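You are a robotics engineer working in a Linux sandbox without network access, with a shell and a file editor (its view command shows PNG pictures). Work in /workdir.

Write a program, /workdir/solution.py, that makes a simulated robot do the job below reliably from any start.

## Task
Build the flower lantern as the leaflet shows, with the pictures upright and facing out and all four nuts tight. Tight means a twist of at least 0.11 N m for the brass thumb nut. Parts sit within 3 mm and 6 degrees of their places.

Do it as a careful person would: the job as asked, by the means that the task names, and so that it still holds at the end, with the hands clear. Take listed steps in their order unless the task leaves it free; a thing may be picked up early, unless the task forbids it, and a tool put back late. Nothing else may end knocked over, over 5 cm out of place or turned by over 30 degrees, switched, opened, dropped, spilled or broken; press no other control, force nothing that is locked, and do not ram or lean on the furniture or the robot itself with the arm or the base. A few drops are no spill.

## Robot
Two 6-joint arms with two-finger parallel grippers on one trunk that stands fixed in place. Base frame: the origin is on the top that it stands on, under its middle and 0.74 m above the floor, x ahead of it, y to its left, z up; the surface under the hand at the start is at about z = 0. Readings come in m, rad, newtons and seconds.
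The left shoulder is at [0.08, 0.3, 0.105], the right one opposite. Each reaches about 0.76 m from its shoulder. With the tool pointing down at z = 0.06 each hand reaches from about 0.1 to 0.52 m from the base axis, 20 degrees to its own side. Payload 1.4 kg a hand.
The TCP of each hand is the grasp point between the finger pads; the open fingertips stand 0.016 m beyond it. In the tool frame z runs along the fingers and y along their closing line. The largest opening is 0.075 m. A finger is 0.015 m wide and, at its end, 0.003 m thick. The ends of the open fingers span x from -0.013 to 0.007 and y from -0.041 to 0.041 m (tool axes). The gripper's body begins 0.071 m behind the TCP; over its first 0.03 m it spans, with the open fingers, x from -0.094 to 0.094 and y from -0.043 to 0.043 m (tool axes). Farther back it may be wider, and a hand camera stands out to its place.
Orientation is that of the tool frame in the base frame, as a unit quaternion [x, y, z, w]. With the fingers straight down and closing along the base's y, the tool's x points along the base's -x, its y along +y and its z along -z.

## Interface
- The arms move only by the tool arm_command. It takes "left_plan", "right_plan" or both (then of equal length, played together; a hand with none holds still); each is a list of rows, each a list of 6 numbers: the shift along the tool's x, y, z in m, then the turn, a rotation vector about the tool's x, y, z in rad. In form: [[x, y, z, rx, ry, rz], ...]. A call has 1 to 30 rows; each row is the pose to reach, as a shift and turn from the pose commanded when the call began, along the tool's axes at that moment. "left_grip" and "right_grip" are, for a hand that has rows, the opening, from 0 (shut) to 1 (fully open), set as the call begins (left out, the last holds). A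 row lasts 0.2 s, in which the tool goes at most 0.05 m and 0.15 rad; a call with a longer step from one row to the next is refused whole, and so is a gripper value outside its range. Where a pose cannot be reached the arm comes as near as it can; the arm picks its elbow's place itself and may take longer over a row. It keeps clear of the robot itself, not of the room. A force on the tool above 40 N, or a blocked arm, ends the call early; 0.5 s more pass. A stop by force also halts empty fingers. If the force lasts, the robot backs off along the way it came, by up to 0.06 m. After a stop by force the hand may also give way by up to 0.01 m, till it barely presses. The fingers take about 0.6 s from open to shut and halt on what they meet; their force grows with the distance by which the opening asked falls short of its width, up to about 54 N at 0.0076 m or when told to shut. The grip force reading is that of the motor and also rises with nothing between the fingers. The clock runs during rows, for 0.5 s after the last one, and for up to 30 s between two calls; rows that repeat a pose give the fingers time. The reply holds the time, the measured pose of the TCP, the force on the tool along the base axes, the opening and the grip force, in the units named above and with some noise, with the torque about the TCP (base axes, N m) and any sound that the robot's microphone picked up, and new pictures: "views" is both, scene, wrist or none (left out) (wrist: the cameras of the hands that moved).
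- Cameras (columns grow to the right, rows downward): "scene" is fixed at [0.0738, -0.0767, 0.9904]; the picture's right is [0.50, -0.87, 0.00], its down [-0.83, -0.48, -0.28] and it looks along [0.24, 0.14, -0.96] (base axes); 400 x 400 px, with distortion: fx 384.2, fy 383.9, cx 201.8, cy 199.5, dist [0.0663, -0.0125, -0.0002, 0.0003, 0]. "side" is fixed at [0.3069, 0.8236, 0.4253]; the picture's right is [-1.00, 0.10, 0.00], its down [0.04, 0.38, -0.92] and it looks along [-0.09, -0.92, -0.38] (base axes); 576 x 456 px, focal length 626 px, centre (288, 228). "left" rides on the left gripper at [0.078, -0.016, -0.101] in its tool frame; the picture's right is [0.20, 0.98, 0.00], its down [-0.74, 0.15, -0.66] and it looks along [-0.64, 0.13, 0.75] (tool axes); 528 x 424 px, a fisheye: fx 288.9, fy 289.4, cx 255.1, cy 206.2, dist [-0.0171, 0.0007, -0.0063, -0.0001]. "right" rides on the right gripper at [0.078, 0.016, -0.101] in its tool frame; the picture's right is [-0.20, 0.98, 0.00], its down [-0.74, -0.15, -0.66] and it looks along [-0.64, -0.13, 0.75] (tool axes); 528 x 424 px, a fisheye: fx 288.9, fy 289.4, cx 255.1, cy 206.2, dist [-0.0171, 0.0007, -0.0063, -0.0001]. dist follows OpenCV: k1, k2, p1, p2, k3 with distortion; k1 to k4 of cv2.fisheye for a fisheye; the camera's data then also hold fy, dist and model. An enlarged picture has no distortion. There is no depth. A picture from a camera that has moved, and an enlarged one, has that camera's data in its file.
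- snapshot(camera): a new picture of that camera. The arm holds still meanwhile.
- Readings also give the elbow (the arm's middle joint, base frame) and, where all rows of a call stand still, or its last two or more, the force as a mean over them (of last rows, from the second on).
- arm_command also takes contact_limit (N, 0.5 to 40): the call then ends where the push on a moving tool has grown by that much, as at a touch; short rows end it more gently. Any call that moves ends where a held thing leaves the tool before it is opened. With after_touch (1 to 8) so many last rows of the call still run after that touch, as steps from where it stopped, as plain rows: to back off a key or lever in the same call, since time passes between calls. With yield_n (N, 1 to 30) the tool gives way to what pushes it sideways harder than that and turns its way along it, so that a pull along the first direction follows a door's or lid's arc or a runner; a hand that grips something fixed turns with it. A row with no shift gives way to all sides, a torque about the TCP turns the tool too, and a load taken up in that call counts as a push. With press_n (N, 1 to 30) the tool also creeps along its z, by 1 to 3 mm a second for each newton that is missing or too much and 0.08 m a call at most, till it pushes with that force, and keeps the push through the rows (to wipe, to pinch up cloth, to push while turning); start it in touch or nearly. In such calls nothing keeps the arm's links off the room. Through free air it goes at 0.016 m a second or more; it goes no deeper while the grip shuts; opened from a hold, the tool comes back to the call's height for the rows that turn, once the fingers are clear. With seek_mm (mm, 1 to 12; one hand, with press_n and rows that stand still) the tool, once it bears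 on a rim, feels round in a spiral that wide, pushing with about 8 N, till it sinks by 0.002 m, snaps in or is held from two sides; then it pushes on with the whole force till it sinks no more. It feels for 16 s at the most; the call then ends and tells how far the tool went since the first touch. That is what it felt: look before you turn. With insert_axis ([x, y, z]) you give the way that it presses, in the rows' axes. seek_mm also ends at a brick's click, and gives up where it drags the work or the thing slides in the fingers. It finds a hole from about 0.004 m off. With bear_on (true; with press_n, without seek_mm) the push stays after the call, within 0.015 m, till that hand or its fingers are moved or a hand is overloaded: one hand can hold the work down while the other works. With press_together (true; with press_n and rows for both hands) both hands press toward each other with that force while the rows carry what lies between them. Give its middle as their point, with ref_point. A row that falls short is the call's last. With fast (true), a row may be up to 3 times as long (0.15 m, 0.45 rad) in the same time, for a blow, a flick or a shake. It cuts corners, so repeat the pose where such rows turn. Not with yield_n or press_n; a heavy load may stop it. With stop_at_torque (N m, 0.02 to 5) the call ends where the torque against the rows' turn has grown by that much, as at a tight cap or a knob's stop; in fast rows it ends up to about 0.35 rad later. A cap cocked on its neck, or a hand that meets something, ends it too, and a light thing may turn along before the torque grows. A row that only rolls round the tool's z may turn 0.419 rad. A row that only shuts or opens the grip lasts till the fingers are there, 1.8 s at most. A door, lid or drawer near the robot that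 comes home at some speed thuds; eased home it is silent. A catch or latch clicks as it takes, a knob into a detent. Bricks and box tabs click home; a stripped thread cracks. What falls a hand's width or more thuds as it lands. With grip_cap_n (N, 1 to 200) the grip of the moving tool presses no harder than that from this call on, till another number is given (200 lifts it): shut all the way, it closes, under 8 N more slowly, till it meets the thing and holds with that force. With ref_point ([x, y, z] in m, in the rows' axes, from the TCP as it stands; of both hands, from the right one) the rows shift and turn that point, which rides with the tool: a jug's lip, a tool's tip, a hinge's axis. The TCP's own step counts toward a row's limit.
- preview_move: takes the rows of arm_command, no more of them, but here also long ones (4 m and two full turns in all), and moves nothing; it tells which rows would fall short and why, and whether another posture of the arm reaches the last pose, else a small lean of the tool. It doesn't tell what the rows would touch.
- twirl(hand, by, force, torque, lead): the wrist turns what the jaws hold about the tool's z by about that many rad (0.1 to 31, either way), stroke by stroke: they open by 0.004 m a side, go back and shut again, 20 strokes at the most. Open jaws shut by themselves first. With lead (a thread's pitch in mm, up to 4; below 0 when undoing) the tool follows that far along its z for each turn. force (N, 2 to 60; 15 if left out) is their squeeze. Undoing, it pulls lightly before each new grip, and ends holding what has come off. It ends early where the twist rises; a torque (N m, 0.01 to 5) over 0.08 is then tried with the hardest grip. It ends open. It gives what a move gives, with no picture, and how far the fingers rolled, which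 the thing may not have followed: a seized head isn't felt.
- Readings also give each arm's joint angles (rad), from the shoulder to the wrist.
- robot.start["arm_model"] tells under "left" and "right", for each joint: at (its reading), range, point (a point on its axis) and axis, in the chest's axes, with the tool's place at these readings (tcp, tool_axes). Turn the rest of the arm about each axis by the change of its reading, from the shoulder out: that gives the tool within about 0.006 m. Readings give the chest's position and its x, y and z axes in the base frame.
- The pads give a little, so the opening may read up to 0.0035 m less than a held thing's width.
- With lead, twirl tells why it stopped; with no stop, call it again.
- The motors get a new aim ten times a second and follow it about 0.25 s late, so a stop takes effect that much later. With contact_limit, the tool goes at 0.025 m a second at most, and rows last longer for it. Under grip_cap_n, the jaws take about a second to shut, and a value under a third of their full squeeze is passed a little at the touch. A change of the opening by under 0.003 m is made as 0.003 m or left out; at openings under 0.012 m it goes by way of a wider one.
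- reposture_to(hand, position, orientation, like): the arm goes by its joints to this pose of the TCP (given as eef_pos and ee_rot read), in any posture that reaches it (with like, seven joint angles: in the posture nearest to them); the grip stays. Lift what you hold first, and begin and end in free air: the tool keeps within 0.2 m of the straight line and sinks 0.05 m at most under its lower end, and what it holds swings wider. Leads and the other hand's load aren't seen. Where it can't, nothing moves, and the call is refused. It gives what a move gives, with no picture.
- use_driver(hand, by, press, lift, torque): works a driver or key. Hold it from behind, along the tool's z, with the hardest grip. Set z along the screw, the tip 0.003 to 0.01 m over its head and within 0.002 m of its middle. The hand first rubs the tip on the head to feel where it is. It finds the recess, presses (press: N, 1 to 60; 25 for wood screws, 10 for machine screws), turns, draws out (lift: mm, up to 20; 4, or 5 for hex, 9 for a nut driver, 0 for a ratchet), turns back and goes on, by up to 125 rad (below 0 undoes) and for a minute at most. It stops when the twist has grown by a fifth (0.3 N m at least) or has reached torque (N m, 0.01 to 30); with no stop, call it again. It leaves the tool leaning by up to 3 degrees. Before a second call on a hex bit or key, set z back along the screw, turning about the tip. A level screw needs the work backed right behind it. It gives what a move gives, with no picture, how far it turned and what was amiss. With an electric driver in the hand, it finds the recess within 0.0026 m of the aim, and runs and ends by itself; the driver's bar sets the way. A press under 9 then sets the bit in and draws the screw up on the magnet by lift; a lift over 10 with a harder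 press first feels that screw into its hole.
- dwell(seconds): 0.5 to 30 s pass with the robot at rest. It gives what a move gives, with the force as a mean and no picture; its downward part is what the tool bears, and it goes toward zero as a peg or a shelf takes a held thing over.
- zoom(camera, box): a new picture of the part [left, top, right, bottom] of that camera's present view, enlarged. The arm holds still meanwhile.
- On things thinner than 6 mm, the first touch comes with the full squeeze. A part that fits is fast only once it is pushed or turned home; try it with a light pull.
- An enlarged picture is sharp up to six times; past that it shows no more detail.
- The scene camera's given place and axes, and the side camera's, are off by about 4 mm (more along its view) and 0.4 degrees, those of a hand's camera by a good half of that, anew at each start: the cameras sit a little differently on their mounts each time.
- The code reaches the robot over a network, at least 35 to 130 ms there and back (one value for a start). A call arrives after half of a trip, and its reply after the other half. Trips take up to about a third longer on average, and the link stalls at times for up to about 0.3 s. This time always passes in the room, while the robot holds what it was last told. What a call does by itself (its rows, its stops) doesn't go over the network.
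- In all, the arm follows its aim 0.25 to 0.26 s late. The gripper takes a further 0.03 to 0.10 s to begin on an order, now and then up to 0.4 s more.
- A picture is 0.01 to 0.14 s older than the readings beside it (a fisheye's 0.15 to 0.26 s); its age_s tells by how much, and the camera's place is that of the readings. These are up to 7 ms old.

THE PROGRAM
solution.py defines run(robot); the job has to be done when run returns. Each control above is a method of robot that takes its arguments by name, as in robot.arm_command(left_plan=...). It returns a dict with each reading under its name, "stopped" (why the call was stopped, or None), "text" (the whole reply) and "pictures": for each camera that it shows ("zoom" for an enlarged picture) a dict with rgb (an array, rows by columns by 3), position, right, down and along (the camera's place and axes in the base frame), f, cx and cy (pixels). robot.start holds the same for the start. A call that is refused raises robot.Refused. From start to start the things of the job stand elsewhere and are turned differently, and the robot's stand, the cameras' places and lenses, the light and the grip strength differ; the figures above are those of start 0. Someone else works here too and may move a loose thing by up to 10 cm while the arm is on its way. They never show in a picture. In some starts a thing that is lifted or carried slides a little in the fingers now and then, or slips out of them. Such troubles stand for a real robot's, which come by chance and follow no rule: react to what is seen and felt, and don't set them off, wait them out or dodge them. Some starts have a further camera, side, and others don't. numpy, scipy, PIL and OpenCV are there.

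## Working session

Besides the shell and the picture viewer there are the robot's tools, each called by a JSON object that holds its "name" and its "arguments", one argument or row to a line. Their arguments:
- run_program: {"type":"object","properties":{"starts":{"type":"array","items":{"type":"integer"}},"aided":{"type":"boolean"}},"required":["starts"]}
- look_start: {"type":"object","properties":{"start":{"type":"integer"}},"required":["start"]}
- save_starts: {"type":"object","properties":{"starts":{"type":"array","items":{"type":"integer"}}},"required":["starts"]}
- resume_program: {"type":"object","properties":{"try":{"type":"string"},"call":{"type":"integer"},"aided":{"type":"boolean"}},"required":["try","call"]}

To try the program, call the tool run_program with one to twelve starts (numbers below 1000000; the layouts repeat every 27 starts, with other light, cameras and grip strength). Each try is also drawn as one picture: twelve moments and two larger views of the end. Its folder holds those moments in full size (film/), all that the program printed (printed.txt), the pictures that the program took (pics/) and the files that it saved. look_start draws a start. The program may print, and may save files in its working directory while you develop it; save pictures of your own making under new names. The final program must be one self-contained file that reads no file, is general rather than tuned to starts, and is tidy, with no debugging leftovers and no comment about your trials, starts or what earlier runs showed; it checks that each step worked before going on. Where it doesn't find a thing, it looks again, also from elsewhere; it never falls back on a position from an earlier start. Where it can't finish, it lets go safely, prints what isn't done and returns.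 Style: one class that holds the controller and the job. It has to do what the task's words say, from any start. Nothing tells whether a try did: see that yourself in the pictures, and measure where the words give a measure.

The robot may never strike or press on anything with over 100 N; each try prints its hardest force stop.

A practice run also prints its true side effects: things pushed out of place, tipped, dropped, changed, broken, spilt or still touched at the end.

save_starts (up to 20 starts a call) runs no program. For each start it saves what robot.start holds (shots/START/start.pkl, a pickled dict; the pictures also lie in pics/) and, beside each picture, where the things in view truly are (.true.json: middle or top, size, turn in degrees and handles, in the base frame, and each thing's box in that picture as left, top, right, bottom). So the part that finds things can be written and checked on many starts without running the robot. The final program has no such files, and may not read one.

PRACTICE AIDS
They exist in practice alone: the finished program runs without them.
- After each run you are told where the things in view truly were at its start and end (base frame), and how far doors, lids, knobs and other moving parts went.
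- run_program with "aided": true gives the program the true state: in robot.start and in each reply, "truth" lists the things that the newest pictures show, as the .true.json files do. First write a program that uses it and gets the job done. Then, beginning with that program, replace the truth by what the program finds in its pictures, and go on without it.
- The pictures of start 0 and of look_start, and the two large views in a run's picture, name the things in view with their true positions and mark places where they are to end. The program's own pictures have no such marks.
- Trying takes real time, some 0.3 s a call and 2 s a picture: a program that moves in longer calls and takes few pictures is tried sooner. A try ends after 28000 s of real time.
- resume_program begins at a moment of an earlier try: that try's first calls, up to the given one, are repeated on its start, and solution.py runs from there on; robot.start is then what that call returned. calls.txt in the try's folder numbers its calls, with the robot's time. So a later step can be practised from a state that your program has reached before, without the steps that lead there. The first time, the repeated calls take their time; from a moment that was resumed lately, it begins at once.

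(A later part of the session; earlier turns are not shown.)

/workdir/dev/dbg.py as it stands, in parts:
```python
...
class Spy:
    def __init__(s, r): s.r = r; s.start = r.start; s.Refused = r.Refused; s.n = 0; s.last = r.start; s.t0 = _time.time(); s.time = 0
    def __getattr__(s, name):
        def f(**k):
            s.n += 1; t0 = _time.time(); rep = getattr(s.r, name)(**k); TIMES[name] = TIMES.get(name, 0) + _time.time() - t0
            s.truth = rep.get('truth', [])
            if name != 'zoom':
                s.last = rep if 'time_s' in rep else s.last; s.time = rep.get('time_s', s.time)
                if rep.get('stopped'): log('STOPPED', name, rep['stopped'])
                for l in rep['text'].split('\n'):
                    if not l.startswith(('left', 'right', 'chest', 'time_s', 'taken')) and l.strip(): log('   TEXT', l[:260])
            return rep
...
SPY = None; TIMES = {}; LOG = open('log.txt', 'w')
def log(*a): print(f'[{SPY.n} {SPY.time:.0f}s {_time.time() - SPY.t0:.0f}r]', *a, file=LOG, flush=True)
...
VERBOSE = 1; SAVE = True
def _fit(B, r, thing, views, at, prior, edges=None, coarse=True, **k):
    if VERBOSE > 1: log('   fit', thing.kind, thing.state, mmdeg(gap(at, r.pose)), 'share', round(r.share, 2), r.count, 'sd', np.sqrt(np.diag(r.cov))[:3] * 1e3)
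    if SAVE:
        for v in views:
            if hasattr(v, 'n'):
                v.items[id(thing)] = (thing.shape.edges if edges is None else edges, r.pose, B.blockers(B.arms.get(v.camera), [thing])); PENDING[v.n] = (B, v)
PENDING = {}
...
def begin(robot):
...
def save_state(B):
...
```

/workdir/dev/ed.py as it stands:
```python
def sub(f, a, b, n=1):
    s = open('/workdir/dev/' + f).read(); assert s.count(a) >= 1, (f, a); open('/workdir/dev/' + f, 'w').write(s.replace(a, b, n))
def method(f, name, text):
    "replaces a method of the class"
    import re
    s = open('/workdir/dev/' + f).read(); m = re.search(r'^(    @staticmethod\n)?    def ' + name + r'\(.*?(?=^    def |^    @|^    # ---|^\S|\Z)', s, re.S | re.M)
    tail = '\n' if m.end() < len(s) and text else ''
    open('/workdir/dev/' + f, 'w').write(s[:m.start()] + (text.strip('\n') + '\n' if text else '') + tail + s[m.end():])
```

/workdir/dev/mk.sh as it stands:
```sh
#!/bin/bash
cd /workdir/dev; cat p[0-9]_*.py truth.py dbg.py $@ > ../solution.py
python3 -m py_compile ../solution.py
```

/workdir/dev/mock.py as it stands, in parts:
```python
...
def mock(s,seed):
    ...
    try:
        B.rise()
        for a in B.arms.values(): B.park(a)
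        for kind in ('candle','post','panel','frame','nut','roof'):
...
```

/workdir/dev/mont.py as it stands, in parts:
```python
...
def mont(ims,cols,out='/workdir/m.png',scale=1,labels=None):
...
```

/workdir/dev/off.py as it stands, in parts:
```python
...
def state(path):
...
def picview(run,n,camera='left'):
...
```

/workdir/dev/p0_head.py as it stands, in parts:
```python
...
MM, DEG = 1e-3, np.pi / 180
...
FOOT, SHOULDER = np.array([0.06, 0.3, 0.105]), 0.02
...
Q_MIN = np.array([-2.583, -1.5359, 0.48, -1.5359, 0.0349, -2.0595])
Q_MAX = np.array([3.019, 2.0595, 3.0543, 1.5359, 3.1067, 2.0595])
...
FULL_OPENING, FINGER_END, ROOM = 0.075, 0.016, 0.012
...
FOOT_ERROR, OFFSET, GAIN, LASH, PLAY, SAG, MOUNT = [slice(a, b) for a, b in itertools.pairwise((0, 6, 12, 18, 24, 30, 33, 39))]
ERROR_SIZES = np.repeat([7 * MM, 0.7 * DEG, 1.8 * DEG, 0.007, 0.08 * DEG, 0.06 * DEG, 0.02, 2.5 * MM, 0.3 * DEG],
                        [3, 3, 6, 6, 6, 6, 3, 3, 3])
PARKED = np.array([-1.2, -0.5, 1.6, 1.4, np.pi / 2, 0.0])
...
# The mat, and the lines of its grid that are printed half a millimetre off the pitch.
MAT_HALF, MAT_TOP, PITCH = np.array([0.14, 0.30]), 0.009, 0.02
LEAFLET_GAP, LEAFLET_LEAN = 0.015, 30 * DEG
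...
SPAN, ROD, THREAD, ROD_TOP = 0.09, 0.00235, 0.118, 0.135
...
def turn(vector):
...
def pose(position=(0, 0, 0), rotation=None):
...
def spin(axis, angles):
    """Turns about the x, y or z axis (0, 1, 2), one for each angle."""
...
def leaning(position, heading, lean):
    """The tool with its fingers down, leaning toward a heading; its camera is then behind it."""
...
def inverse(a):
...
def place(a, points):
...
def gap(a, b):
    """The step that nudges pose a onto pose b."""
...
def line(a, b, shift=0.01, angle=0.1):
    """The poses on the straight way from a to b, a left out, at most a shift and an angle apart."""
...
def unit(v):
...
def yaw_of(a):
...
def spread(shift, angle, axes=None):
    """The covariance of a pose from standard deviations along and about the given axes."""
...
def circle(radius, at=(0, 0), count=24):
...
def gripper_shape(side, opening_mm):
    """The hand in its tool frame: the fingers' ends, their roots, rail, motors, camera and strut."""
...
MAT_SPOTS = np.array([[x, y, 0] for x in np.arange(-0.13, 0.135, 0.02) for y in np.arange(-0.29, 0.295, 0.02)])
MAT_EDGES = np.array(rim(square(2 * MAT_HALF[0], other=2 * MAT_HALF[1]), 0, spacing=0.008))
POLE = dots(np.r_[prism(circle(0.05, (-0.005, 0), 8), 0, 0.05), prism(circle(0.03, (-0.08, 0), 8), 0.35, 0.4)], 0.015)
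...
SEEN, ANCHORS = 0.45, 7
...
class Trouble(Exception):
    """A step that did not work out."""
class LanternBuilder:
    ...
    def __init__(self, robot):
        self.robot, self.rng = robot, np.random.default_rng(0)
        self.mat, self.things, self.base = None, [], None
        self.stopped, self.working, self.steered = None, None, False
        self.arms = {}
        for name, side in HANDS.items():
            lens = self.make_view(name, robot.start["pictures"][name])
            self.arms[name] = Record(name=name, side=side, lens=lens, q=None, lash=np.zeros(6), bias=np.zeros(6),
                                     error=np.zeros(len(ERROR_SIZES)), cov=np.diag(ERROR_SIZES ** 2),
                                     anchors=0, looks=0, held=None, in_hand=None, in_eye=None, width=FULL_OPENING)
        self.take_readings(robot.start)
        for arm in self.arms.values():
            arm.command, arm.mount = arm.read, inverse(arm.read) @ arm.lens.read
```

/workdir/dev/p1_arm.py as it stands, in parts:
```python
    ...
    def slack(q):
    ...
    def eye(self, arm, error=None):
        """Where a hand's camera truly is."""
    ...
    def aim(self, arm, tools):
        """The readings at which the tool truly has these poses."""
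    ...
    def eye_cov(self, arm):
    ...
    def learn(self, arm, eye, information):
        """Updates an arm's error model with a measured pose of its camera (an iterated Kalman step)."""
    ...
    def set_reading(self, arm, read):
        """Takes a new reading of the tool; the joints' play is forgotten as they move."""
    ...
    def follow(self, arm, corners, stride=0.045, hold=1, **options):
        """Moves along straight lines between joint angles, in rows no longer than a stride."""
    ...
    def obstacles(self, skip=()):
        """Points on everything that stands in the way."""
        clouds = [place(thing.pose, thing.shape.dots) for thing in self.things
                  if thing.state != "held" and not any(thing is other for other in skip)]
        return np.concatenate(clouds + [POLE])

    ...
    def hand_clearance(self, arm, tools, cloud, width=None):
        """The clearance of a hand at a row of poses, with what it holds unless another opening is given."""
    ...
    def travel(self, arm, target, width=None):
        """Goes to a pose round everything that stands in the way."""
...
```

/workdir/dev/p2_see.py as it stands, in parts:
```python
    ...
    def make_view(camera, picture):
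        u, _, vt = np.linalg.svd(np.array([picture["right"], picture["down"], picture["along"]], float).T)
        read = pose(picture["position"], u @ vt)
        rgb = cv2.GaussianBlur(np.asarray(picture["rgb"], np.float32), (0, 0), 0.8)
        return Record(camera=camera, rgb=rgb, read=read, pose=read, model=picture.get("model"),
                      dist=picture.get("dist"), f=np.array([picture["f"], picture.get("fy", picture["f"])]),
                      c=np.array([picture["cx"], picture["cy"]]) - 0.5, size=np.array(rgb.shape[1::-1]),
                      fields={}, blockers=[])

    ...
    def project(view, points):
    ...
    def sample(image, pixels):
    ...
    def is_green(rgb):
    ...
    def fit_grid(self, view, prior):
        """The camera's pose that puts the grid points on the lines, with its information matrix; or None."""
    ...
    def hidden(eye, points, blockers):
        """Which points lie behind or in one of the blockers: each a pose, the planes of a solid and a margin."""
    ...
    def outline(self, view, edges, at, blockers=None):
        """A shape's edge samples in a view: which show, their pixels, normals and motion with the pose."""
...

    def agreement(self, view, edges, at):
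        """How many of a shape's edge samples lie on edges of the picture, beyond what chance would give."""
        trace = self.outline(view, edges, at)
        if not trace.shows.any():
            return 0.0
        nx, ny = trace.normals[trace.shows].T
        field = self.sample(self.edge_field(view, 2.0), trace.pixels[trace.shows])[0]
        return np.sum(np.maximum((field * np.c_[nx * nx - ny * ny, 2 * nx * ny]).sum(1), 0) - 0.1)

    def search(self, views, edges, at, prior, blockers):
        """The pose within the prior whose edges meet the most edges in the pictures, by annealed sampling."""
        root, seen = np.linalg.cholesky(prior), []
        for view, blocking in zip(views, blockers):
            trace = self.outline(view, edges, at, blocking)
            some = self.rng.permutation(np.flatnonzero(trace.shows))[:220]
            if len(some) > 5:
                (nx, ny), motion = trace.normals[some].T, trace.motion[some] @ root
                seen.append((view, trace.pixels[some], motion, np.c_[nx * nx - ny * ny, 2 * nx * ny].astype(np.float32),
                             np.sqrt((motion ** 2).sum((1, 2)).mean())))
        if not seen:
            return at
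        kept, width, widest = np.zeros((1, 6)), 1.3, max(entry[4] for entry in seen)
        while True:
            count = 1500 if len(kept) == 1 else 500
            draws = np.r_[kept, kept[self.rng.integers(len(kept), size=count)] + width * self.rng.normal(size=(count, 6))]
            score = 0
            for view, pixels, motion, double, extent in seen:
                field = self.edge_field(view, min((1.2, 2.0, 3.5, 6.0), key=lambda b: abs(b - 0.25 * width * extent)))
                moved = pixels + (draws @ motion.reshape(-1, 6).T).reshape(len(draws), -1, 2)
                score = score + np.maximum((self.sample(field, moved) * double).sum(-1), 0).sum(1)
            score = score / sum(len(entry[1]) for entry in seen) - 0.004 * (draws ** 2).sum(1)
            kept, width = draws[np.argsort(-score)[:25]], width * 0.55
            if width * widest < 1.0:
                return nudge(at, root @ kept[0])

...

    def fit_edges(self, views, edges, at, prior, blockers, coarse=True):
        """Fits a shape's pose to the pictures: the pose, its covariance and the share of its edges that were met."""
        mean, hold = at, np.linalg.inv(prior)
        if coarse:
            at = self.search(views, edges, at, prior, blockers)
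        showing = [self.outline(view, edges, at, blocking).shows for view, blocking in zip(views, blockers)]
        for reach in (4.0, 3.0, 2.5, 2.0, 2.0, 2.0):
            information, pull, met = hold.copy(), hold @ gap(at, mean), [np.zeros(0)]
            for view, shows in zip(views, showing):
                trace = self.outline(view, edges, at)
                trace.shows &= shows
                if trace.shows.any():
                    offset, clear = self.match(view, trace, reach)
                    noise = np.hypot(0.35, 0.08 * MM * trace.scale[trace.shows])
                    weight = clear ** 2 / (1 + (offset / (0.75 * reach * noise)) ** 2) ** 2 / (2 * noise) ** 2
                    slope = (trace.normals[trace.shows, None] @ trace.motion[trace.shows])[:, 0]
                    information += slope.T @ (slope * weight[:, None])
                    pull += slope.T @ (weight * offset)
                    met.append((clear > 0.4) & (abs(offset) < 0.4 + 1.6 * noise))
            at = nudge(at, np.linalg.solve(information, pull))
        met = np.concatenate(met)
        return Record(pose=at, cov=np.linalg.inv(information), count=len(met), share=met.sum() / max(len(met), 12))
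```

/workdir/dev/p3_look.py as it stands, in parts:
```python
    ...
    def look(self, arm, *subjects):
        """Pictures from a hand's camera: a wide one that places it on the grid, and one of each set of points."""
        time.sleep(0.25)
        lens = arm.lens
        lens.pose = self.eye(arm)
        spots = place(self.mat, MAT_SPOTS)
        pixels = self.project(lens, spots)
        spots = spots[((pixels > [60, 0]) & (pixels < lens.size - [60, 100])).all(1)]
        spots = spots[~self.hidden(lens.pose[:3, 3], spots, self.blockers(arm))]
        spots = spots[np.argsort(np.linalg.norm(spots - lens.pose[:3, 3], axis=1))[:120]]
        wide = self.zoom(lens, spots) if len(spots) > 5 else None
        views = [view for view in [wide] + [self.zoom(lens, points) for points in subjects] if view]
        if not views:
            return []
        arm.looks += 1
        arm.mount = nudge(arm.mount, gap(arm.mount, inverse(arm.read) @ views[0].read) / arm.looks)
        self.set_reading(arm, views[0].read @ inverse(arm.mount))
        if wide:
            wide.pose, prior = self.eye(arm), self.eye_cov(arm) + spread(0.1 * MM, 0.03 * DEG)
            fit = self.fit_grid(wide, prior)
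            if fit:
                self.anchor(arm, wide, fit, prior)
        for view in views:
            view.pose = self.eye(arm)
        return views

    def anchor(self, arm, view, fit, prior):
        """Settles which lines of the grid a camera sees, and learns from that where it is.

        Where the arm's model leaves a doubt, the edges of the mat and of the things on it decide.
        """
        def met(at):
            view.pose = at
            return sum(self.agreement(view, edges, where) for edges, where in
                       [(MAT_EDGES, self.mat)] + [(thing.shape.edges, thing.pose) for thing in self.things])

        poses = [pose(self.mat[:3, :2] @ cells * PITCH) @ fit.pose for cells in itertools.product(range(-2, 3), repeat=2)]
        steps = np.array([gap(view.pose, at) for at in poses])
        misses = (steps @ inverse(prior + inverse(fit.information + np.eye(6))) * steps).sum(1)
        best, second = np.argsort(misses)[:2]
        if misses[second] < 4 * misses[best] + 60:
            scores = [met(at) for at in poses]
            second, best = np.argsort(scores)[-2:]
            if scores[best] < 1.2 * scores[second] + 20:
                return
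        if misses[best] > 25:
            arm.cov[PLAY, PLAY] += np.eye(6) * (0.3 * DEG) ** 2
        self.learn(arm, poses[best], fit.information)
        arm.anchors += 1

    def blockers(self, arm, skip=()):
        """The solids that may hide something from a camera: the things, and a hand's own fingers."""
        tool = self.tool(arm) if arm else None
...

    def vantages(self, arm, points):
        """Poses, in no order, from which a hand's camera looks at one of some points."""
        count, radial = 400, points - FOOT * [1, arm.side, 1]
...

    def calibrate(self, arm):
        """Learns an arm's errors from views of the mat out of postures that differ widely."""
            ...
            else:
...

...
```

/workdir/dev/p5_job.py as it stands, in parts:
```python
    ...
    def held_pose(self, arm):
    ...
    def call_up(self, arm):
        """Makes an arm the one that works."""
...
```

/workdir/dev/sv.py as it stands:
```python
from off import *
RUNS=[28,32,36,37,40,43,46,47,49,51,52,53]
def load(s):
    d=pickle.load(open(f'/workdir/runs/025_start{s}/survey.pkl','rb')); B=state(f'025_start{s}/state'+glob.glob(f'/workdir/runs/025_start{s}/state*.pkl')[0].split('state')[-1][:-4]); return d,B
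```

View /workdir/m.png

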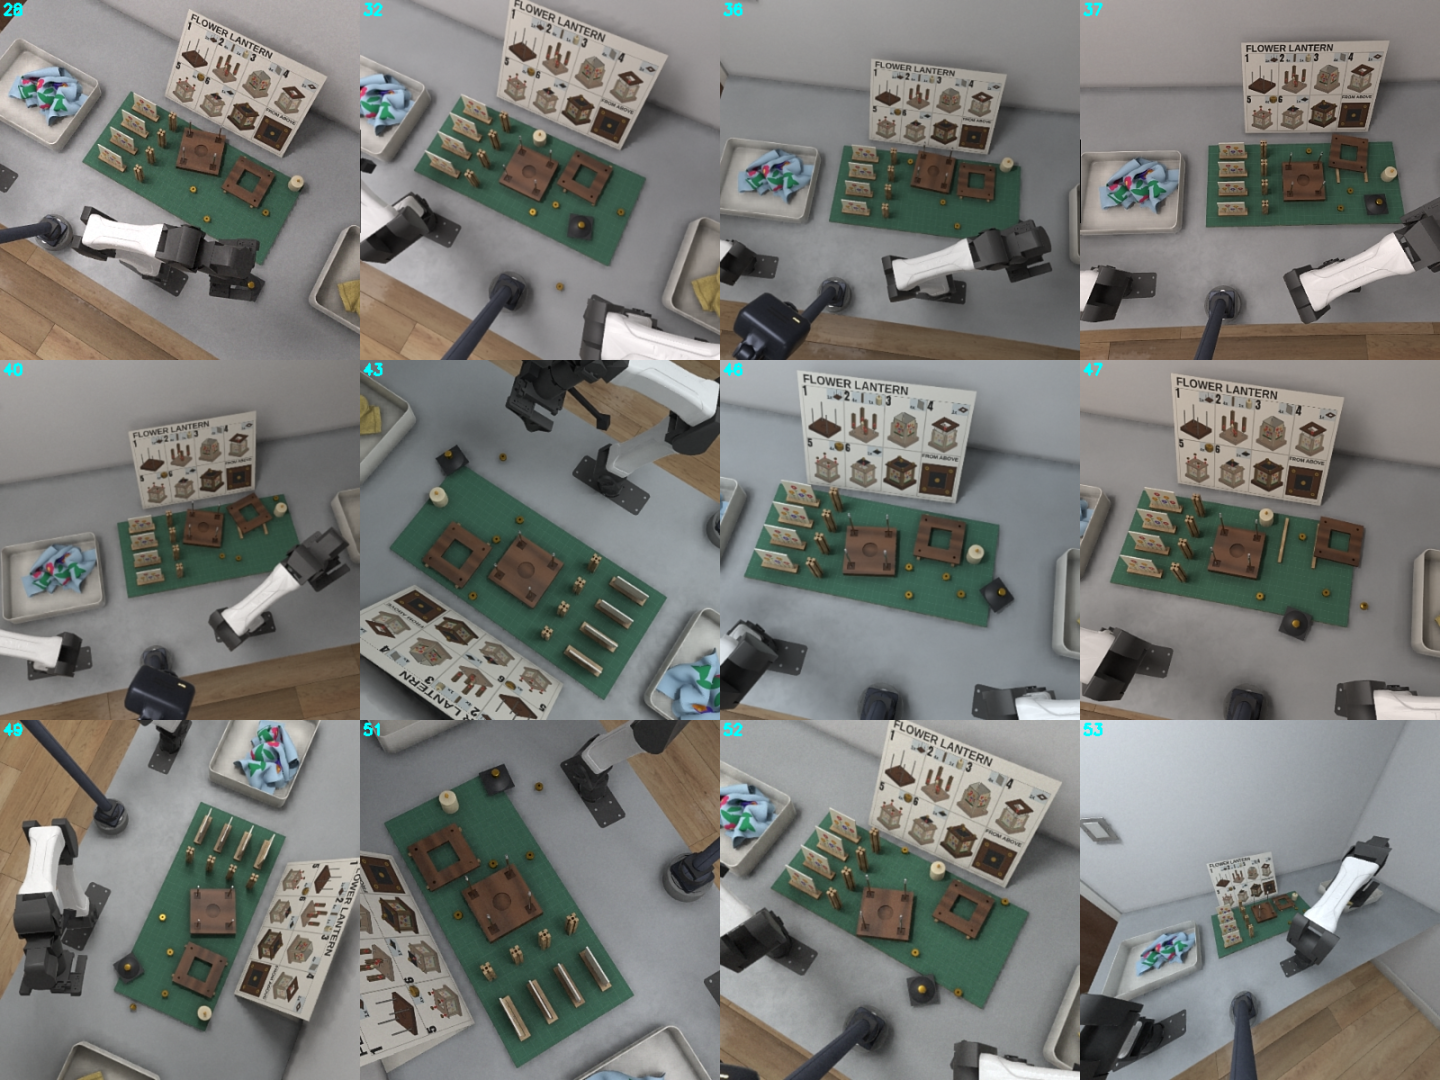

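```bash
cd /workdir/dev
python3 - <<'EOF'
from ed import *
method('p3_look.py', 'vantages', '''
    def vantages(self, arm, points, weights):
        """Poses from which a hand's camera looks at some points, and for each which of them it shows well."""
        count, radial = 1500, points - FOOT * [1, arm.side, 1]
        pick = self.rng.choice(len(points), size=count, p=weights / weights.sum())
        tools = leaning([0, 0, 0], np.arctan2(radial[pick, 1], radial[pick, 0]) + self.rng.normal(0, 0.9, count),
                        self.rng.uniform(-0.1, 0.6, count)) @ spin(0, self.rng.uniform(-0.25, 0.25, count))
        tools[:, :3, 3] = points[pick] - np.einsum("nij,nj->ni", tools[:, :3, :3], arm.mount[:3, 3] + np.outer(
            self.rng.uniform(0.17, 0.4, count), unit(np.array([-0.33, 0, 0.94]))))
        cloud, tools = self.obstacles(), tools[self.slack(self.aim(arm, tools)) > 0.07]
        clear = (tool for tool in tools if self.hand_clearance(arm, tool[None], cloud) > 0.025)
        tools, shown = np.array(list(itertools.islice(clear, 150))), []
        for arm.lens.pose in tools @ arm.mount if len(tools) else []:
            pixels, sight = self.project(arm.lens, points), arm.lens.pose[:3, 3] - points
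            shown.append(((pixels > [105, 10]) & (pixels < [415, 215])).all(1) * np.clip(
                (0.55 - np.linalg.norm(sight, axis=1)) / 0.15, 0, 1) * (unit(sight)[:, 2] > 0.45))
        return tools, np.reshape(shown, (len(tools), len(points)))
''')
method('p3_look.py', 'calibrate', '''
    def scan(self, arm, tool, shown):
        """Takes a hand to a vantage and keeps its picture of the table for the search for parts."""
        self.travel(arm, tool, None if arm.held else FULL_OPENING)
        spots = place(self.mat, TABLE_SPOTS)
        self.views += self.look(arm, spots[shown > 0], spots[shown > 0] + 0.09 * Z, joined=True)[-1:]
        self.unseen *= 1 - 0.6 * shown * ~self.hidden(self.eye(arm)[:3, 3], spots + 0.01 * Z, self.blockers(arm))

    def calibrate(self, arm):
        """Learns an arm's errors from views of the mat out of postures that differ widely."""
        on_mat = (abs(TABLE_SPOTS[:, :2]) < MAT_HALF - 0.02).all(1)
        tools, shown = self.vantages(arm, place(self.mat, TABLE_SPOTS), 1.0 * on_mat)
        angles, grid, novelty = self.aim(arm, tools), np.minimum(shown @ on_mat / 70, 1) ** 2, np.full(len(tools), 2.0)
        for _ in range(2 * ANCHORS):
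            index = np.argmax(grid * novelty * np.sqrt(shown @ (self.unseen * (on_mat + 0.3))))
            self.scan(arm, tools[index], shown[index])
            if arm.anchors >= ANCHORS:
                return
            novelty = np.minimum(novelty, np.linalg.norm((angles - angles[index]) * [2, 1, 1, 2, 2, 1], axis=1))
        raise Trouble(f"the {arm.name} camera cannot be placed on the mat's grid")

    def explore(self):
        """Looks where the table has been seen the least, with the hand that sees the most of that."""
        options = []
        for arm in self.arms.values():
            tools, shown = self.vantages(arm, place(self.mat, TABLE_SPOTS), self.unseen)
            gains = shown @ self.unseen * (2 if arm is self.working else 1)
            options += [(gains[i], arm.name, tools[i], shown[i]) for i in np.argsort(gains)[-1:]]
        _, name, tool, shown = max(options, key=lambda option: option[0])
        known = self.arms[name].anchors >= ANCHORS
        self.call_up(self.arms[name])
        if known:
            self.scan(self.arms[name], tool, shown)
''')
sub('p3_look.py', 'self.look(arm, spots[shown > 0], spots[shown > 0] + 0.09 * Z, joined=True)[-1:]', 'self.look(arm, np.r_[spots[shown > 0], spots[shown > 0] + 0.09 * Z])[-1:]')
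sub('p3_look.py', '''            view.pose = self.eye(arm)
        return views''', '''            view.pose, view.hand = self.eye(arm), self.hand_blockers(arm)
        return views''')
sub('p3_look.py', 'spots[~self.hidden(lens.pose[:3, 3], spots, self.blockers(arm))]', 'spots[~self.hidden(lens.pose[:3, 3], spots, self.blockers() + self.hand_blockers(arm))]')
sub('p3_look.py', 'spots + 0.01 * Z, self.blockers(arm))', 'spots + 0.01 * Z, self.blockers())')
method('p3_look.py', 'blockers', '''
    def blockers(self, skip=None):
        """The solids of the things, which may hide something from a camera."""
        held = {id(arm.held): self.held_pose(arm) for arm in self.arms.values() if arm.held}
        return [(held.get(id(thing), thing.pose), planes, 0.5 * MM)
                for thing in self.things if thing is not skip for planes in thing.shape.solids]

    def hand_blockers(self, arm):
        return [(self.tool(arm), planes, 1.5 * MM) for planes in gripper_shape(arm.side, round(arm.opening / MM)).solids[:5]]
''')
method('p3_look.py', 'fit', '''
    def fit(self, thing, views, at, prior):
        """Fits a thing's edges in the pictures, starting from a pose."""
        blockers = self.blockers(thing) + [(at, planes, -0.8 * MM) for planes in thing.shape.solids]
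        return self.fit_edges(views, thing.shape.edges, at, prior, [blockers + view.hand for view in views])
''')
sub('p2_see.py', 'fields={}, blockers=[])', 'fields={}, hand=[])')
sub('p2_see.py', 'prior, blockers, coarse=True):', 'prior, blockers):')
sub('p2_see.py', '''        mean, hold = at, np.linalg.inv(prior)
        if coarse:
            at = self.search(views, edges, at, prior, blockers)
''', '''        mean, hold, at = at, np.linalg.inv(prior), self.search(views, edges, at, prior, blockers)
''')
sub('dbg.py', 'B.blockers(B.arms.get(v.camera), [thing])', 'B.blockers(thing) + v.hand')
sub('p0_head.py', '''MAT_EDGES =''', '''TABLE_SPOTS = np.array([[x, y, 0] for x in np.arange(-0.35, 0.155, 0.02) for y in np.arange(-0.47, 0.475, 0.02)])
MAT_EDGES =''')
sub('p0_head.py', '''        self.stopped, self.working''', '''        self.views, self.unseen, self.ceiling = [], None, np.zeros((0, 3))
        self.stopped, self.working''')
sub('p1_arm.py', 'clouds + [POLE]', 'clouds + [POLE, self.ceiling]')
sub('p0_head.py', 'np.repeat([7 * MM, 0.7 * DEG,', 'np.repeat([9 * MM, 0.8 * DEG,')
method('p3_look.py', 'rise', '''
    def rise(self, arm):
        """Lifts a hand straight out of whatever it is among."""
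        at = self.tool(arm)
        lifted = pose(Z * max(0.0, min(0.03, 0.145 - at[2, 3]))) @ at
        high = leaning([*at[:2, 3], 0.23], np.arctan2(-at[1, 0], -at[0, 0]), 27 * DEG)
        self.follow(arm, np.clip(self.aim(arm, np.r_[line(at, lifted, 0.03), line(lifted, high, 0.03)]), Q_MIN, Q_MAX),
                    hold=0, width=FULL_OPENING)
''')
sub('mock.py', "        B.rise()\n", "        B.unseen=np.ones(len(TABLE_SPOTS))\n        for a in B.arms.values(): B.rise(a)\n")
EOF
cat > p6_find.py <<'EOF'

    # ------------------------------------------------------------------ finding the mat and the parts

    def place_mat(self, views):
        """Puts the mat where green ends along the most of its outline. Returns the share of the outline that is seen."""
        step, best = 0.004, 0.0
        cells = np.stack(np.meshgrid(np.arange(-0.1, 0.9, step), np.arange(-1, 1, step), [MAT_TOP], indexing="ij"), -1)[:, :, 0]
        green = np.max([self.paint(view, self.is_green(view.rgb), cells) for view in views], axis=0)
        offsets = np.moveaxis(np.mgrid[-90:91, -90:91], 0, -1) * step
        for yaw in np.arange(-30, 30.1, 0.5) * DEG:
            outside = (abs(offsets @ turn(Z * yaw)[:2, :2]) - MAT_HALF).max(-1) / 0.012
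            kernel = -outside * np.exp(-outside ** 2)
            score = cv2.filter2D(green, -1, kernel / kernel[kernel > 0].sum(), borderType=cv2.BORDER_CONSTANT)
            if score.max() > best:
                best, self.mat = score.max(), pose(cells.reshape(-1, 3)[score.argmax()], Z * yaw)
        return best

    def paint(self, view, mask, points):
        """A mask's values where a view shows some points; zero outside the picture."""
        return self.sample(np.pad(mask.astype(np.float32), 1), self.project(view, points) + 1)

    def find_mat(self):
        """Clears both hands away and finds the mat, in pictures from before and after that."""
        def picture(camera):
            return self.make_view(camera, self.robot.snapshot(camera=camera)["pictures"][camera])

        fixed, riding = [self.make_view("scene", self.robot.start["pictures"]["scene"])], []
        for arm in self.arms.values():
            self.rise(arm)
            riding.append(picture(arm.name))
            self.follow(arm, [PARKED])
        fixed.append(picture("scene"))
        if self.place_mat(fixed) < 0.4 and self.place_mat(fixed + riding) < 0.25:
            raise Trouble("the mat is not in sight")
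        spots = place(self.mat, TABLE_SPOTS)
        beyond = np.linalg.norm(np.maximum(abs(TABLE_SPOTS[:, :2]) - MAT_HALF, 0), axis=1)
        self.unseen, self.ceiling = np.exp(-beyond / 0.12) * (spots[:, 0] > 0), spots + Z * ROD_TOP
EOF
python3 - <<'EOF'
from sv import *
for s in RUNS:
    d,B=load(s); true=B.mat; t0=time.time()
    vs=[B.make_view('scene',d['start']['pictures']['scene']),B.make_view('scene',d['scene'])]
    sc=B.place_mat(vs); g=gap(true,B.mat); print(s,round(sc,2),g[:2]*1e3,round(g[5]/DEG,1),end=' | ')
    for v in vs: sc=B.place_mat([v]); g=gap(true,B.mat); print(round(sc,2),g[:2]*1e3,round(g[5]/DEG,1),end=' | ')
    print(round(time.time()-t0,1))
EOF
```

```text
28 0.64 [ 3. 10.] 0.0 | 0.53 [ 3. 10.] 0.0 | 0.57 [ 3. 10.] 0.0 | 3.1
32 0.65 [ 9. -8.] 0.0 | 0.65 [  9. -12.] 0.0 | 0.65 [ 9. -8.] 0.0 | 3.0
36 0.63 [-9.  0.] 0.0 | 0.55 [-9.  0.] 0.0 | 0.56 [-9.  0.] 0.0 | 3.0
37 0.69 [-1. 10.] 0.0 | 0.68 [-1. 10.] 0.0 | 0.69 [-1. 10.] 0.0 | 2.9
40 0.63 [ 7. -2.] 0.0 | 0.54 [ 7. -2.] 0.0 | 0.58 [7. 2.] 0.0 | 2.9
43 0.83 [4.7  5.99] 0.4 | 0.74 [4.7  5.99] 0.4 | 0.83 [4.7  5.99] 0.4 | 2.8
46 0.72 [-1.  4.] 0.0 | 0.69 [ -1. -12.] 0.0 | 0.72 [-1.  4.] 0.0 | 2.8
47 0.65 [-5.  0.] 0.0 | 0.6 [-5. -4.] 0.0 | 0.65 [-5.  0.] 0.0 | 2.7
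49 0.75 [-1.  2.] 0.0 | 0.63 [-5.  2.] 0.0 | 0.75 [-1.  2.] 0.0 | 2.8
51 0.8 [6.05 5.48] 0.6 | 0.78 [6.05 9.48] 0.6 | 0.8 [6.05 5.48] 0.6 | 2.9
52 0.58 [ 1. 16.] 1.0 | 0.6 [ 5. -8.] 0.0 | 0.58 [ 1. 16.] 1.0 | 3.0
53 0.61 [-1.  2.] 0.0 | 0.54 [-1.  6.] 0.0 | 0.55 [-1.  6.] 0.0 | 2.9
```

```bash
cd /workdir/dev; python3 - <<'EOF'
from ed import *
method('p2_see.py', 'agreement', '')
method('p3_look.py', 'anchor', '''
    def anchor(self, arm, view, fit, prior):
        """Settles which lines of the grid a camera sees, and learns from that where it is.

        Where the arm's model leaves a doubt, the green has to end at the mat's outline.
        """
        def outline_met(at):
            view.pose = at
            inside, outside, beyond = [place(self.mat, [MAT_EDGES[:, :3] + MAT_EDGES[:, 6:9] * out * MM]) for out in (-5, 5, 15)]
            return np.sum(self.paint(view, green, inside) * self.paint(view, ~green, outside)
                          - self.paint(view, green, outside) - self.paint(view, green, beyond))

        poses = [pose(self.mat[:3, :2] @ cells * PITCH) @ fit.pose for cells in itertools.product(range(-4, 5), repeat=2)]
        steps, green = np.array([gap(view.pose, at) for at in poses]), self.is_green(view.rgb)
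        misses = (steps @ inverse(prior + inverse(fit.information + np.eye(6))) * steps).sum(1)
        best, second = np.argsort(misses)[:2]
        if misses[second] < 4 * misses[best] + 60:
            scores = np.array([outline_met(at) for at in poses]) - 0.1 * misses
            second, best = np.argsort(scores)[-2:]
            if scores[best] < scores[second] + 6:
                return
        if misses[best] > 25:
            arm.cov[PLAY, PLAY] += np.eye(6) * (0.3 * DEG) ** 2
        self.learn(arm, poses[best], fit.information)
        arm.anchors += 1
''')
sub('p0_head.py', "other=2 * MAT_HALF[1]), 0, spacing=0.008))", "other=2 * MAT_HALF[1]), 0, None, spacing=0.008))")
sub('p3_look.py', '''        self.views += self.look(arm, np.r_[spots[shown > 0], spots[shown > 0] + 0.09 * Z])[-1:]
        self.unseen *= 1 - 0.6 * shown * ~self.hidden(self.eye(arm)[:3, 3], spots + 0.01 * Z, self.blockers())
''', '''        anchors, views = arm.anchors, self.look(arm, np.r_[spots[shown > 0], spots[shown > 0] + 0.09 * Z])
        if arm.anchors > anchors or anchors >= ANCHORS:
            self.views += views[-1:]
            self.unseen *= 1 - 0.6 * shown * ~self.hidden(self.eye(arm)[:3, 3], spots + 0.01 * Z, self.blockers())
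''')
sub('p3_look.py', '''            if arm.anchors >= ANCHORS:
                return
            novelty''', '''            if arm.anchors >= ANCHORS:
                return
            novelty''')
sub('dbg.py', "def _fit(B, r, thing, views, at, prior, edges=None, coarse=True, **k):", "def _fit(B, r, thing, views, at, prior, edges=None, **k):")
EOF
cat > t16.py <<'EOF'
from off import *
for run,name in [('024_start22','right'),('024_start8','right'),('024_start2','right'),('024_start18','right'),('024_start20','left'),('024_start10','right')]:
    B=state(run+'/state6'); arm=B.arms[name]; arm.anchors=0; B.mat=pose([.008,-.014,0],Z*.01)@B.mat; arm.cov=np.diag(ERROR_SIZES**2); out=[]
    for n in range(8,21,2):
        v=picview(run,n,name); B.set_reading(arm,v.read@inverse(arm.mount)); v.pose=eye=B.eye(arm); prior=B.eye_cov(arm)+spread(.1*MM,.03*DEG)
        fit=B.fit_grid(v,prior); k=arm.anchors; B.anchor(arm,v,fit,prior); out.append(f'{"E" if v.pose is not eye else ""}{arm.anchors-k}:{np.linalg.norm((B.eye(arm)-eye)[:3,3])*1e3:.0f}')
    print(run,*out,arm.error[:3]*1e3)
EOF
python3 t16.py
cat > x8.py <<'EOF'
def run(robot):
    global VERBOSE
    VERBOSE = 2
    B = begin(robot); B.find_mat(); log('mat', B.mat[:3, 3], yaw_of(B.mat) / DEG)
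    truth = B.robot.start['truth'] + B.robot.snapshot(camera='scene')['truth']
    for i in range(6):
        B.explore(); log('explored', B.working.name, len(B.views), B.unseen.sum())
    B.truth = truth + SPY.alltruth; save_state(B)
EOF
sed -i "s/            s.truth = rep.get('truth', \[\])/            s.truth = rep.get('truth', []); s.alltruth += s.truth/; s/s.time = 0$/s.time = 0; s.alltruth = []/" dbg.py; grep -n alltruth dbg.py | cut -c1-80
cat > t19.py <<'EOF'
from mock import *
for s in (0,1,16,22):
    B,R=mock(s,s); B.things=[]; spots=place(B.mat,TABLE_SPOTS); beyond=np.linalg.norm(np.maximum(abs(TABLE_SPOTS[:,:2])-MAT_HALF,0),axis=1)
    B.unseen,B.ceiling=np.exp(-beyond/.12)*(spots[:,0]>0),spots+Z*ROD_TOP; u=B.unseen.copy(); t0=time.time()
    for a in B.arms.values(): B.rise(a); B.follow(a,[PARKED])
    for i in range(8):
        B.explore(); r=B.unseen/(u+1e-9); print(B.working.name[0],R.looks,f'{B.unseen.sum():.0f} mat{np.mean(r[beyond==0]>.6):.2f} near{np.mean(r[(beyond<.15)&(u>0)]>.6):.2f}',end=' | ')
    print(round(R.t),round(time.time()-t0))
EOF
python3 t19.py
```

```text
024_start22 E0:0 E0:0 E0:0 E0:0 E0:0 E0:0 E0:0 [0. 0. 0.]
024_start8 E0:0 E0:0 E0:0 E0:0 E0:0 E0:0 E0:0 [0. 0. 0.]
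024_start2 E0:0 E0:0 E0:0 E0:0 E0:0 E0:0 E0:0 [0. 0. 0.]
024_start18 E0:0 E0:0 E0:0 E0:0 E0:0 E0:0 E0:0 [0. 0. 0.]
024_start20 E1:19 E0:0 E1:5 1:1 1:1 1:1 1:0 [ -6.01 -11.18  -3.  ]
024_start10 E0:0 E0:0 E0:0 E0:0 E0:0 E0:0 E0:0 [0. 0. 0.]
6:    def __init__(s, r): s.r = r; s.start = r.start; s.Refused = r.Refused; s.n
10:            s.truth = rep.get('truth', []); s.alltruth += s.truth
r 7 287 mat0.02 near0.37 | r 8 260 mat0.02 near0.32 | r 9 234 mat0.02 near0.26 | l 16 116 mat0.00 near0.10 | l 17 101 mat0.00 near0.08 | l 18 80 mat0.00 near0.04 | l 19 71 mat0.00 near0.03 | l 20 64 mat0.00 near0.03 | 90 2
l 7 363 mat0.26 near0.40 | r 14 146 mat0.00 near0.11 | r 15 113 mat0.00 near0.06 | r 16 96 mat0.00 near0.04 | r 17 81 mat0.00 near0.03 | r 18 69 mat0.00 near0.02 | r 19 62 mat0.00 near0.02 | r 20 55 mat0.00 near0.01 | 97 2
r 7 274 mat0.00 near0.29 | r 8 233 mat0.00 near0.21 | r 9 198 mat0.00 near0.13 | r 10 177 mat0.00 near0.11 | r 11 157 mat0.00 near0.10 | r 12 139 mat0.00 near0.07 | r 13 126 mat0.00 near0.07 | l 20 75 mat0.00 near0.02 | 89 2
l 7 325 mat0.13 near0.35 | r 14 139 mat0.00 near0.11 | r 15 122 mat0.00 near0.08 | r 16 103 mat0.00 near0.06 | r 17 92 mat0.00 near0.05 | r 18 82 mat0.00 near0.04 | r 19 73 mat0.00 near0.04 | r 20 66 mat0.00 near0.03 | 89 2
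```

```bash
cd /workdir/dev; python3 - <<'EOF'
from off import *
ims=[]
for run,name,n in [('024_start22','right',8),('024_start22','right',12),('024_start8','right',8),('024_start2','right',10)]:
    B=state(run+'/state6'); arm=B.arms[name]; v=picview(run,n,name); B.set_reading(arm,v.read@inverse(arm.mount)); v.pose=B.eye(arm); prior=B.eye_cov(arm)+spread(.1*MM,.03*DEG)
    fit=B.fit_grid(v,prior); green=B.is_green(v.rgb); out=[]
    P=[place(B.mat,[MAT_EDGES[:,:3]+MAT_EDGES[:,6:9]*o*MM]) for o in (-5,5,15)]
    for c in itertools.product(range(-2,3),repeat=2):
        v.pose=pose(B.mat[:3,:2]@c*PITCH)@fit.pose
        out.append((round(float(np.sum(B.paint(v,green,P[0])*B.paint(v,~green,P[1])))),round(float(B.paint(v,green,P[1]).sum())),round(float(B.paint(v,green,P[2]).sum())),c,v.pose))
    out.sort(key=lambda o:o[1]+o[2]-o[0]); print([o[:4] for o in out[:4]]); v.pose=out[0][4]
    im=v.rgb.copy(); im[green]*=(0.5,1.3,0.5); im=np.clip(im,0,255).astype(np.uint8)[...,::-1].copy()
    for p in P[:2]:
        for x in B.project(v,p[0]): cv2.circle(im,tuple(np.clip(x,-1e4,1e4).astype(int)),1,(0,0,255),-1)
    ims.append(im[::-1,::-1].copy())
mont(ims,4,scale=.9)
EOF
```

```text
[(44, 0, 0, (0, 2)), (41, 0, 0, (0, 1)), (46, 28, 0, (0, 0)), (41, 21, 23, (0, -2))]
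[(42, 0, 0, (1, 0)), (42, 0, 0, (1, 1)), (42, 0, 0, (1, 2)), (48, 10, 0, (1, -1))]
[(68, 0, 0, (0, 2)), (67, 0, 0, (0, 1)), (69, 21, 0, (0, 0)), (64, 23, 22, (0, -1))]
[(98, 0, 0, (0, -1)), (102, 7, 0, (0, 0)), (97, 5, 0, (0, -2)), (98, 12, 12, (0, 1))]
```

View /workdir/m.png

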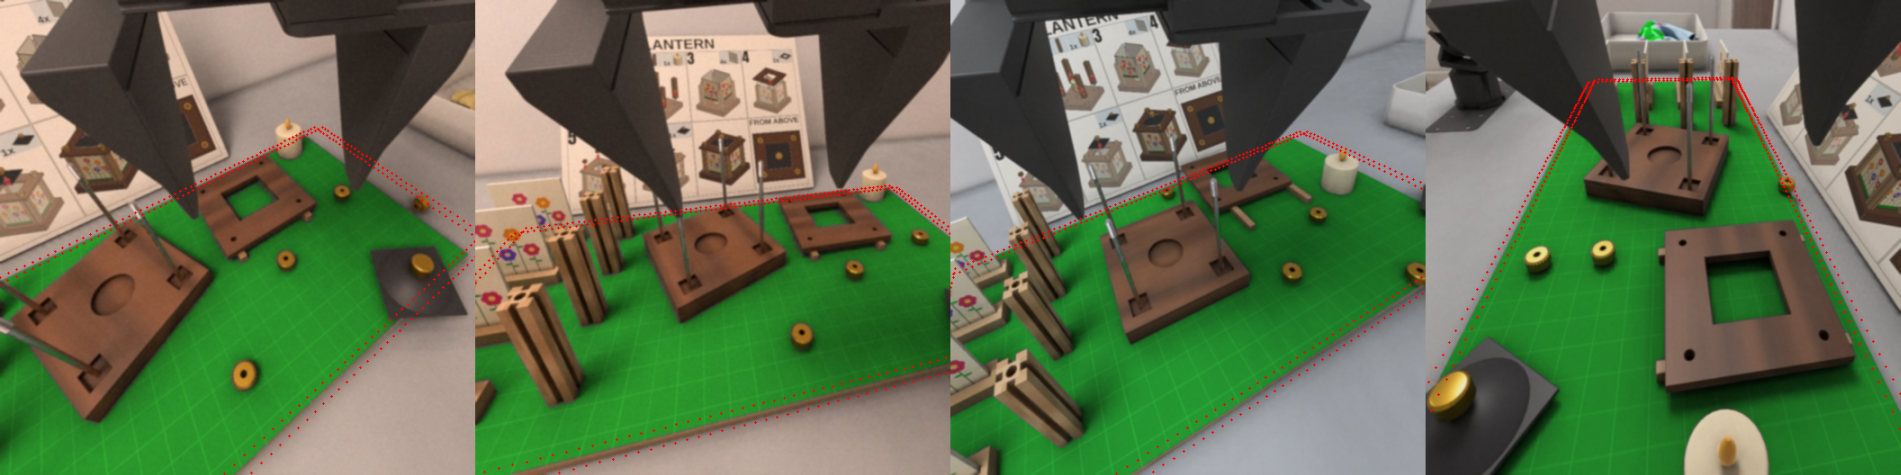

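```bash
cd /workdir/dev; python3 - <<'EOF'
from off import *
for run,name in [('024_start8','right'),('024_start2','right'),('024_start20','left'),('024_start18','right')]:
    B=state(run+'/state6'); st=sorted(int(f.split('state')[-1][:-4]) for f in glob.glob(f'/workdir/runs/{run}/state*.pkl'))[1]; arm=state(f'{run}/state{st}').arms[name]; B.arms[name]=arm; G=0;N=0
    xs,ys=np.arange(-.17,.17,.001),np.arange(-.34,.34,.001); cells=place(B.mat,np.stack(np.meshgrid(xs,ys,[0.],indexing='ij'),-1)[:,:,0])
    for n in range(8,21,2):
        v=picview(run,n,name); B.set_reading(arm,v.read@inverse(arm.mount)); v.pose=B.eye(arm); fit=B.fit_grid(v,B.eye_cov(arm)+spread(.1*MM,.03*DEG)); v.pose=fit.pose
        G=G+B.paint(v,B.is_green(v.rgb),cells)
    g=G>1.2; a=g.mean(1); b=g.mean(0); print(run,xs[a>.25][[0,-1]]*1e3,ys[b>.25][[0,-1]]*1e3)
EOF
```

```text
024_start8 [-139.  139.] [-309.  308.]
024_start2 [-139.  138.] [-309.  212.]
024_start20 [-139.  137.] [-304.  308.]
024_start18 [-139.  138.] [-309.  233.]
```

```bash
cd /workdir/dev; sed -i 's/np.array(\[0.14, 0.30\])/np.array([0.14, 0.31])/' p0_head.py; python3 t16.py; python3 - <<'EOF'
from sv import *
for s in RUNS:
    d,B=load(s); true=B.mat; t0=time.time()
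    vs=[B.make_view('scene',d['start']['pictures']['scene']),B.make_view('scene',d['scene'])]
    sc=B.place_mat(vs); g=gap(true,B.mat); print(s,round(sc,2),g[:2]*1e3,round(g[5]/DEG,1),end=' | ')
EOF
./mk.sh x8.py
```

```text
024_start22 E1:22 E1:15 1:3 1:1 1:0 1:1 1:0 [28.41 -9.92 -4.22]
024_start8 E1:11 E1:12 E1:5 1:1 1:1 1:1 1:0 [  5.98 -18.52  -2.48]
024_start2 E1:25 E1:1 E1:8 1:2 1:1 1:1 1:0 [ 30.07 -15.8   -5.42]
024_start18 E1:16 E1:2 E1:5 1:1 1:0 1:0 1:0 [ 13.07 -12.73  -3.16]
024_start20 E0:0 E1:12 E0:0 E1:12 1:1 1:1 1:0 [ -6.54 -10.05  -1.98]
024_start10 E1:20 E1:8 E1:1 1:2 1:0 1:0 1:0 [ 14.22 -11.62  -4.46]
28 0.76 [3. 6.] 0.0 | 32 0.8 [9. 0.] 0.0 | 36 0.75 [-9. -8.] 0.0 | 37 0.8 [-1.  2.] 0.0 | 40 0.75 [  7. -10.] 0.0 | 43 0.93 [ 4.7  -2.01] 0.4 | 46 0.84 [-1. -4.] 0.0 | 47 0.65 [-5. -8.] 0.0 | 49 0.87 [-1.  2.] 0.5 | 51 0.89 [6.05 1.48] 0.6 | 52 0.74 [1. 4.] 1.0 | 53 0.66 [-1. -2.] 0.0 | 
```

```bash
cd /workdir/runs; grep -h calibrated 023*/printed.txt 024*/log.txt | cut -c1-90
```

```text
[20 37s 35r] calibrated right foot [ 3.22  1.69 -4.59]mm [ 0.11 -0.17  0.02]deg off [ 0.17
[20 31s 31r] calibrated right foot [ 2.09  0.27 -2.49]mm [-0.05 -0.73  0.02]deg off [ 0.13
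[55 83s 105r] calibrated left foot [-16.8   -1.18  -2.87]mm [-0.   -0.18 -0.04]deg off [ 0
[20 34s 33r] calibrated right foot [-1.1   0.21 -1.42]mm [-0.11 -0.65  0.02]deg off [ 0.36
[128 150s 255r] calibrated left foot [-10.62  -2.05  -2.15]mm [-0.22 -0.65 -0.05]deg off [
[20 35s 34r] calibrated right foot [-5.18 -5.4  -1.88]mm [-0.14 -0.84  0.03]deg off [ 0.06
[20 36s 31r] calibrated right foot [ 3.25  1.72 -5.19]mm [ 0.2  -0.23  0.04]deg off [ 0.24
[20 31s 29r] calibrated right foot [ 2.21  0.62 -3.82]mm [-0.05 -0.72  0.05]deg off [ 0.08
[64 91s 109r] calibrated left foot [-16.61  -1.14  -2.03]mm [-0.23 -0.12 -0.08]deg off [ 0
[20 34s 31r] calibrated right foot [19.54 -3.08 -5.21]mm [-0.02 -0.8   0.03]deg off [-0.58
[128 152s 227r] calibrated left foot [ 4.55 -0.17 -1.69]mm [ 0.2  -0.75 -0.  ]deg off [ 0.
[20 32s 29r] calibrated left foot [-11.08   2.23  -3.02]mm [ 0.19 -1.12  0.02]deg off [-0.
[20 31s 30r] calibrated right foot [-2.52 -3.9   1.84]mm [-0.   -0.02  0.14]deg off [ 1.76
[20 34s 32r] calibrated right foot [-4.9  -5.14 -2.87]mm [-0.14 -0.79  0.03]deg off [ 0.02
```

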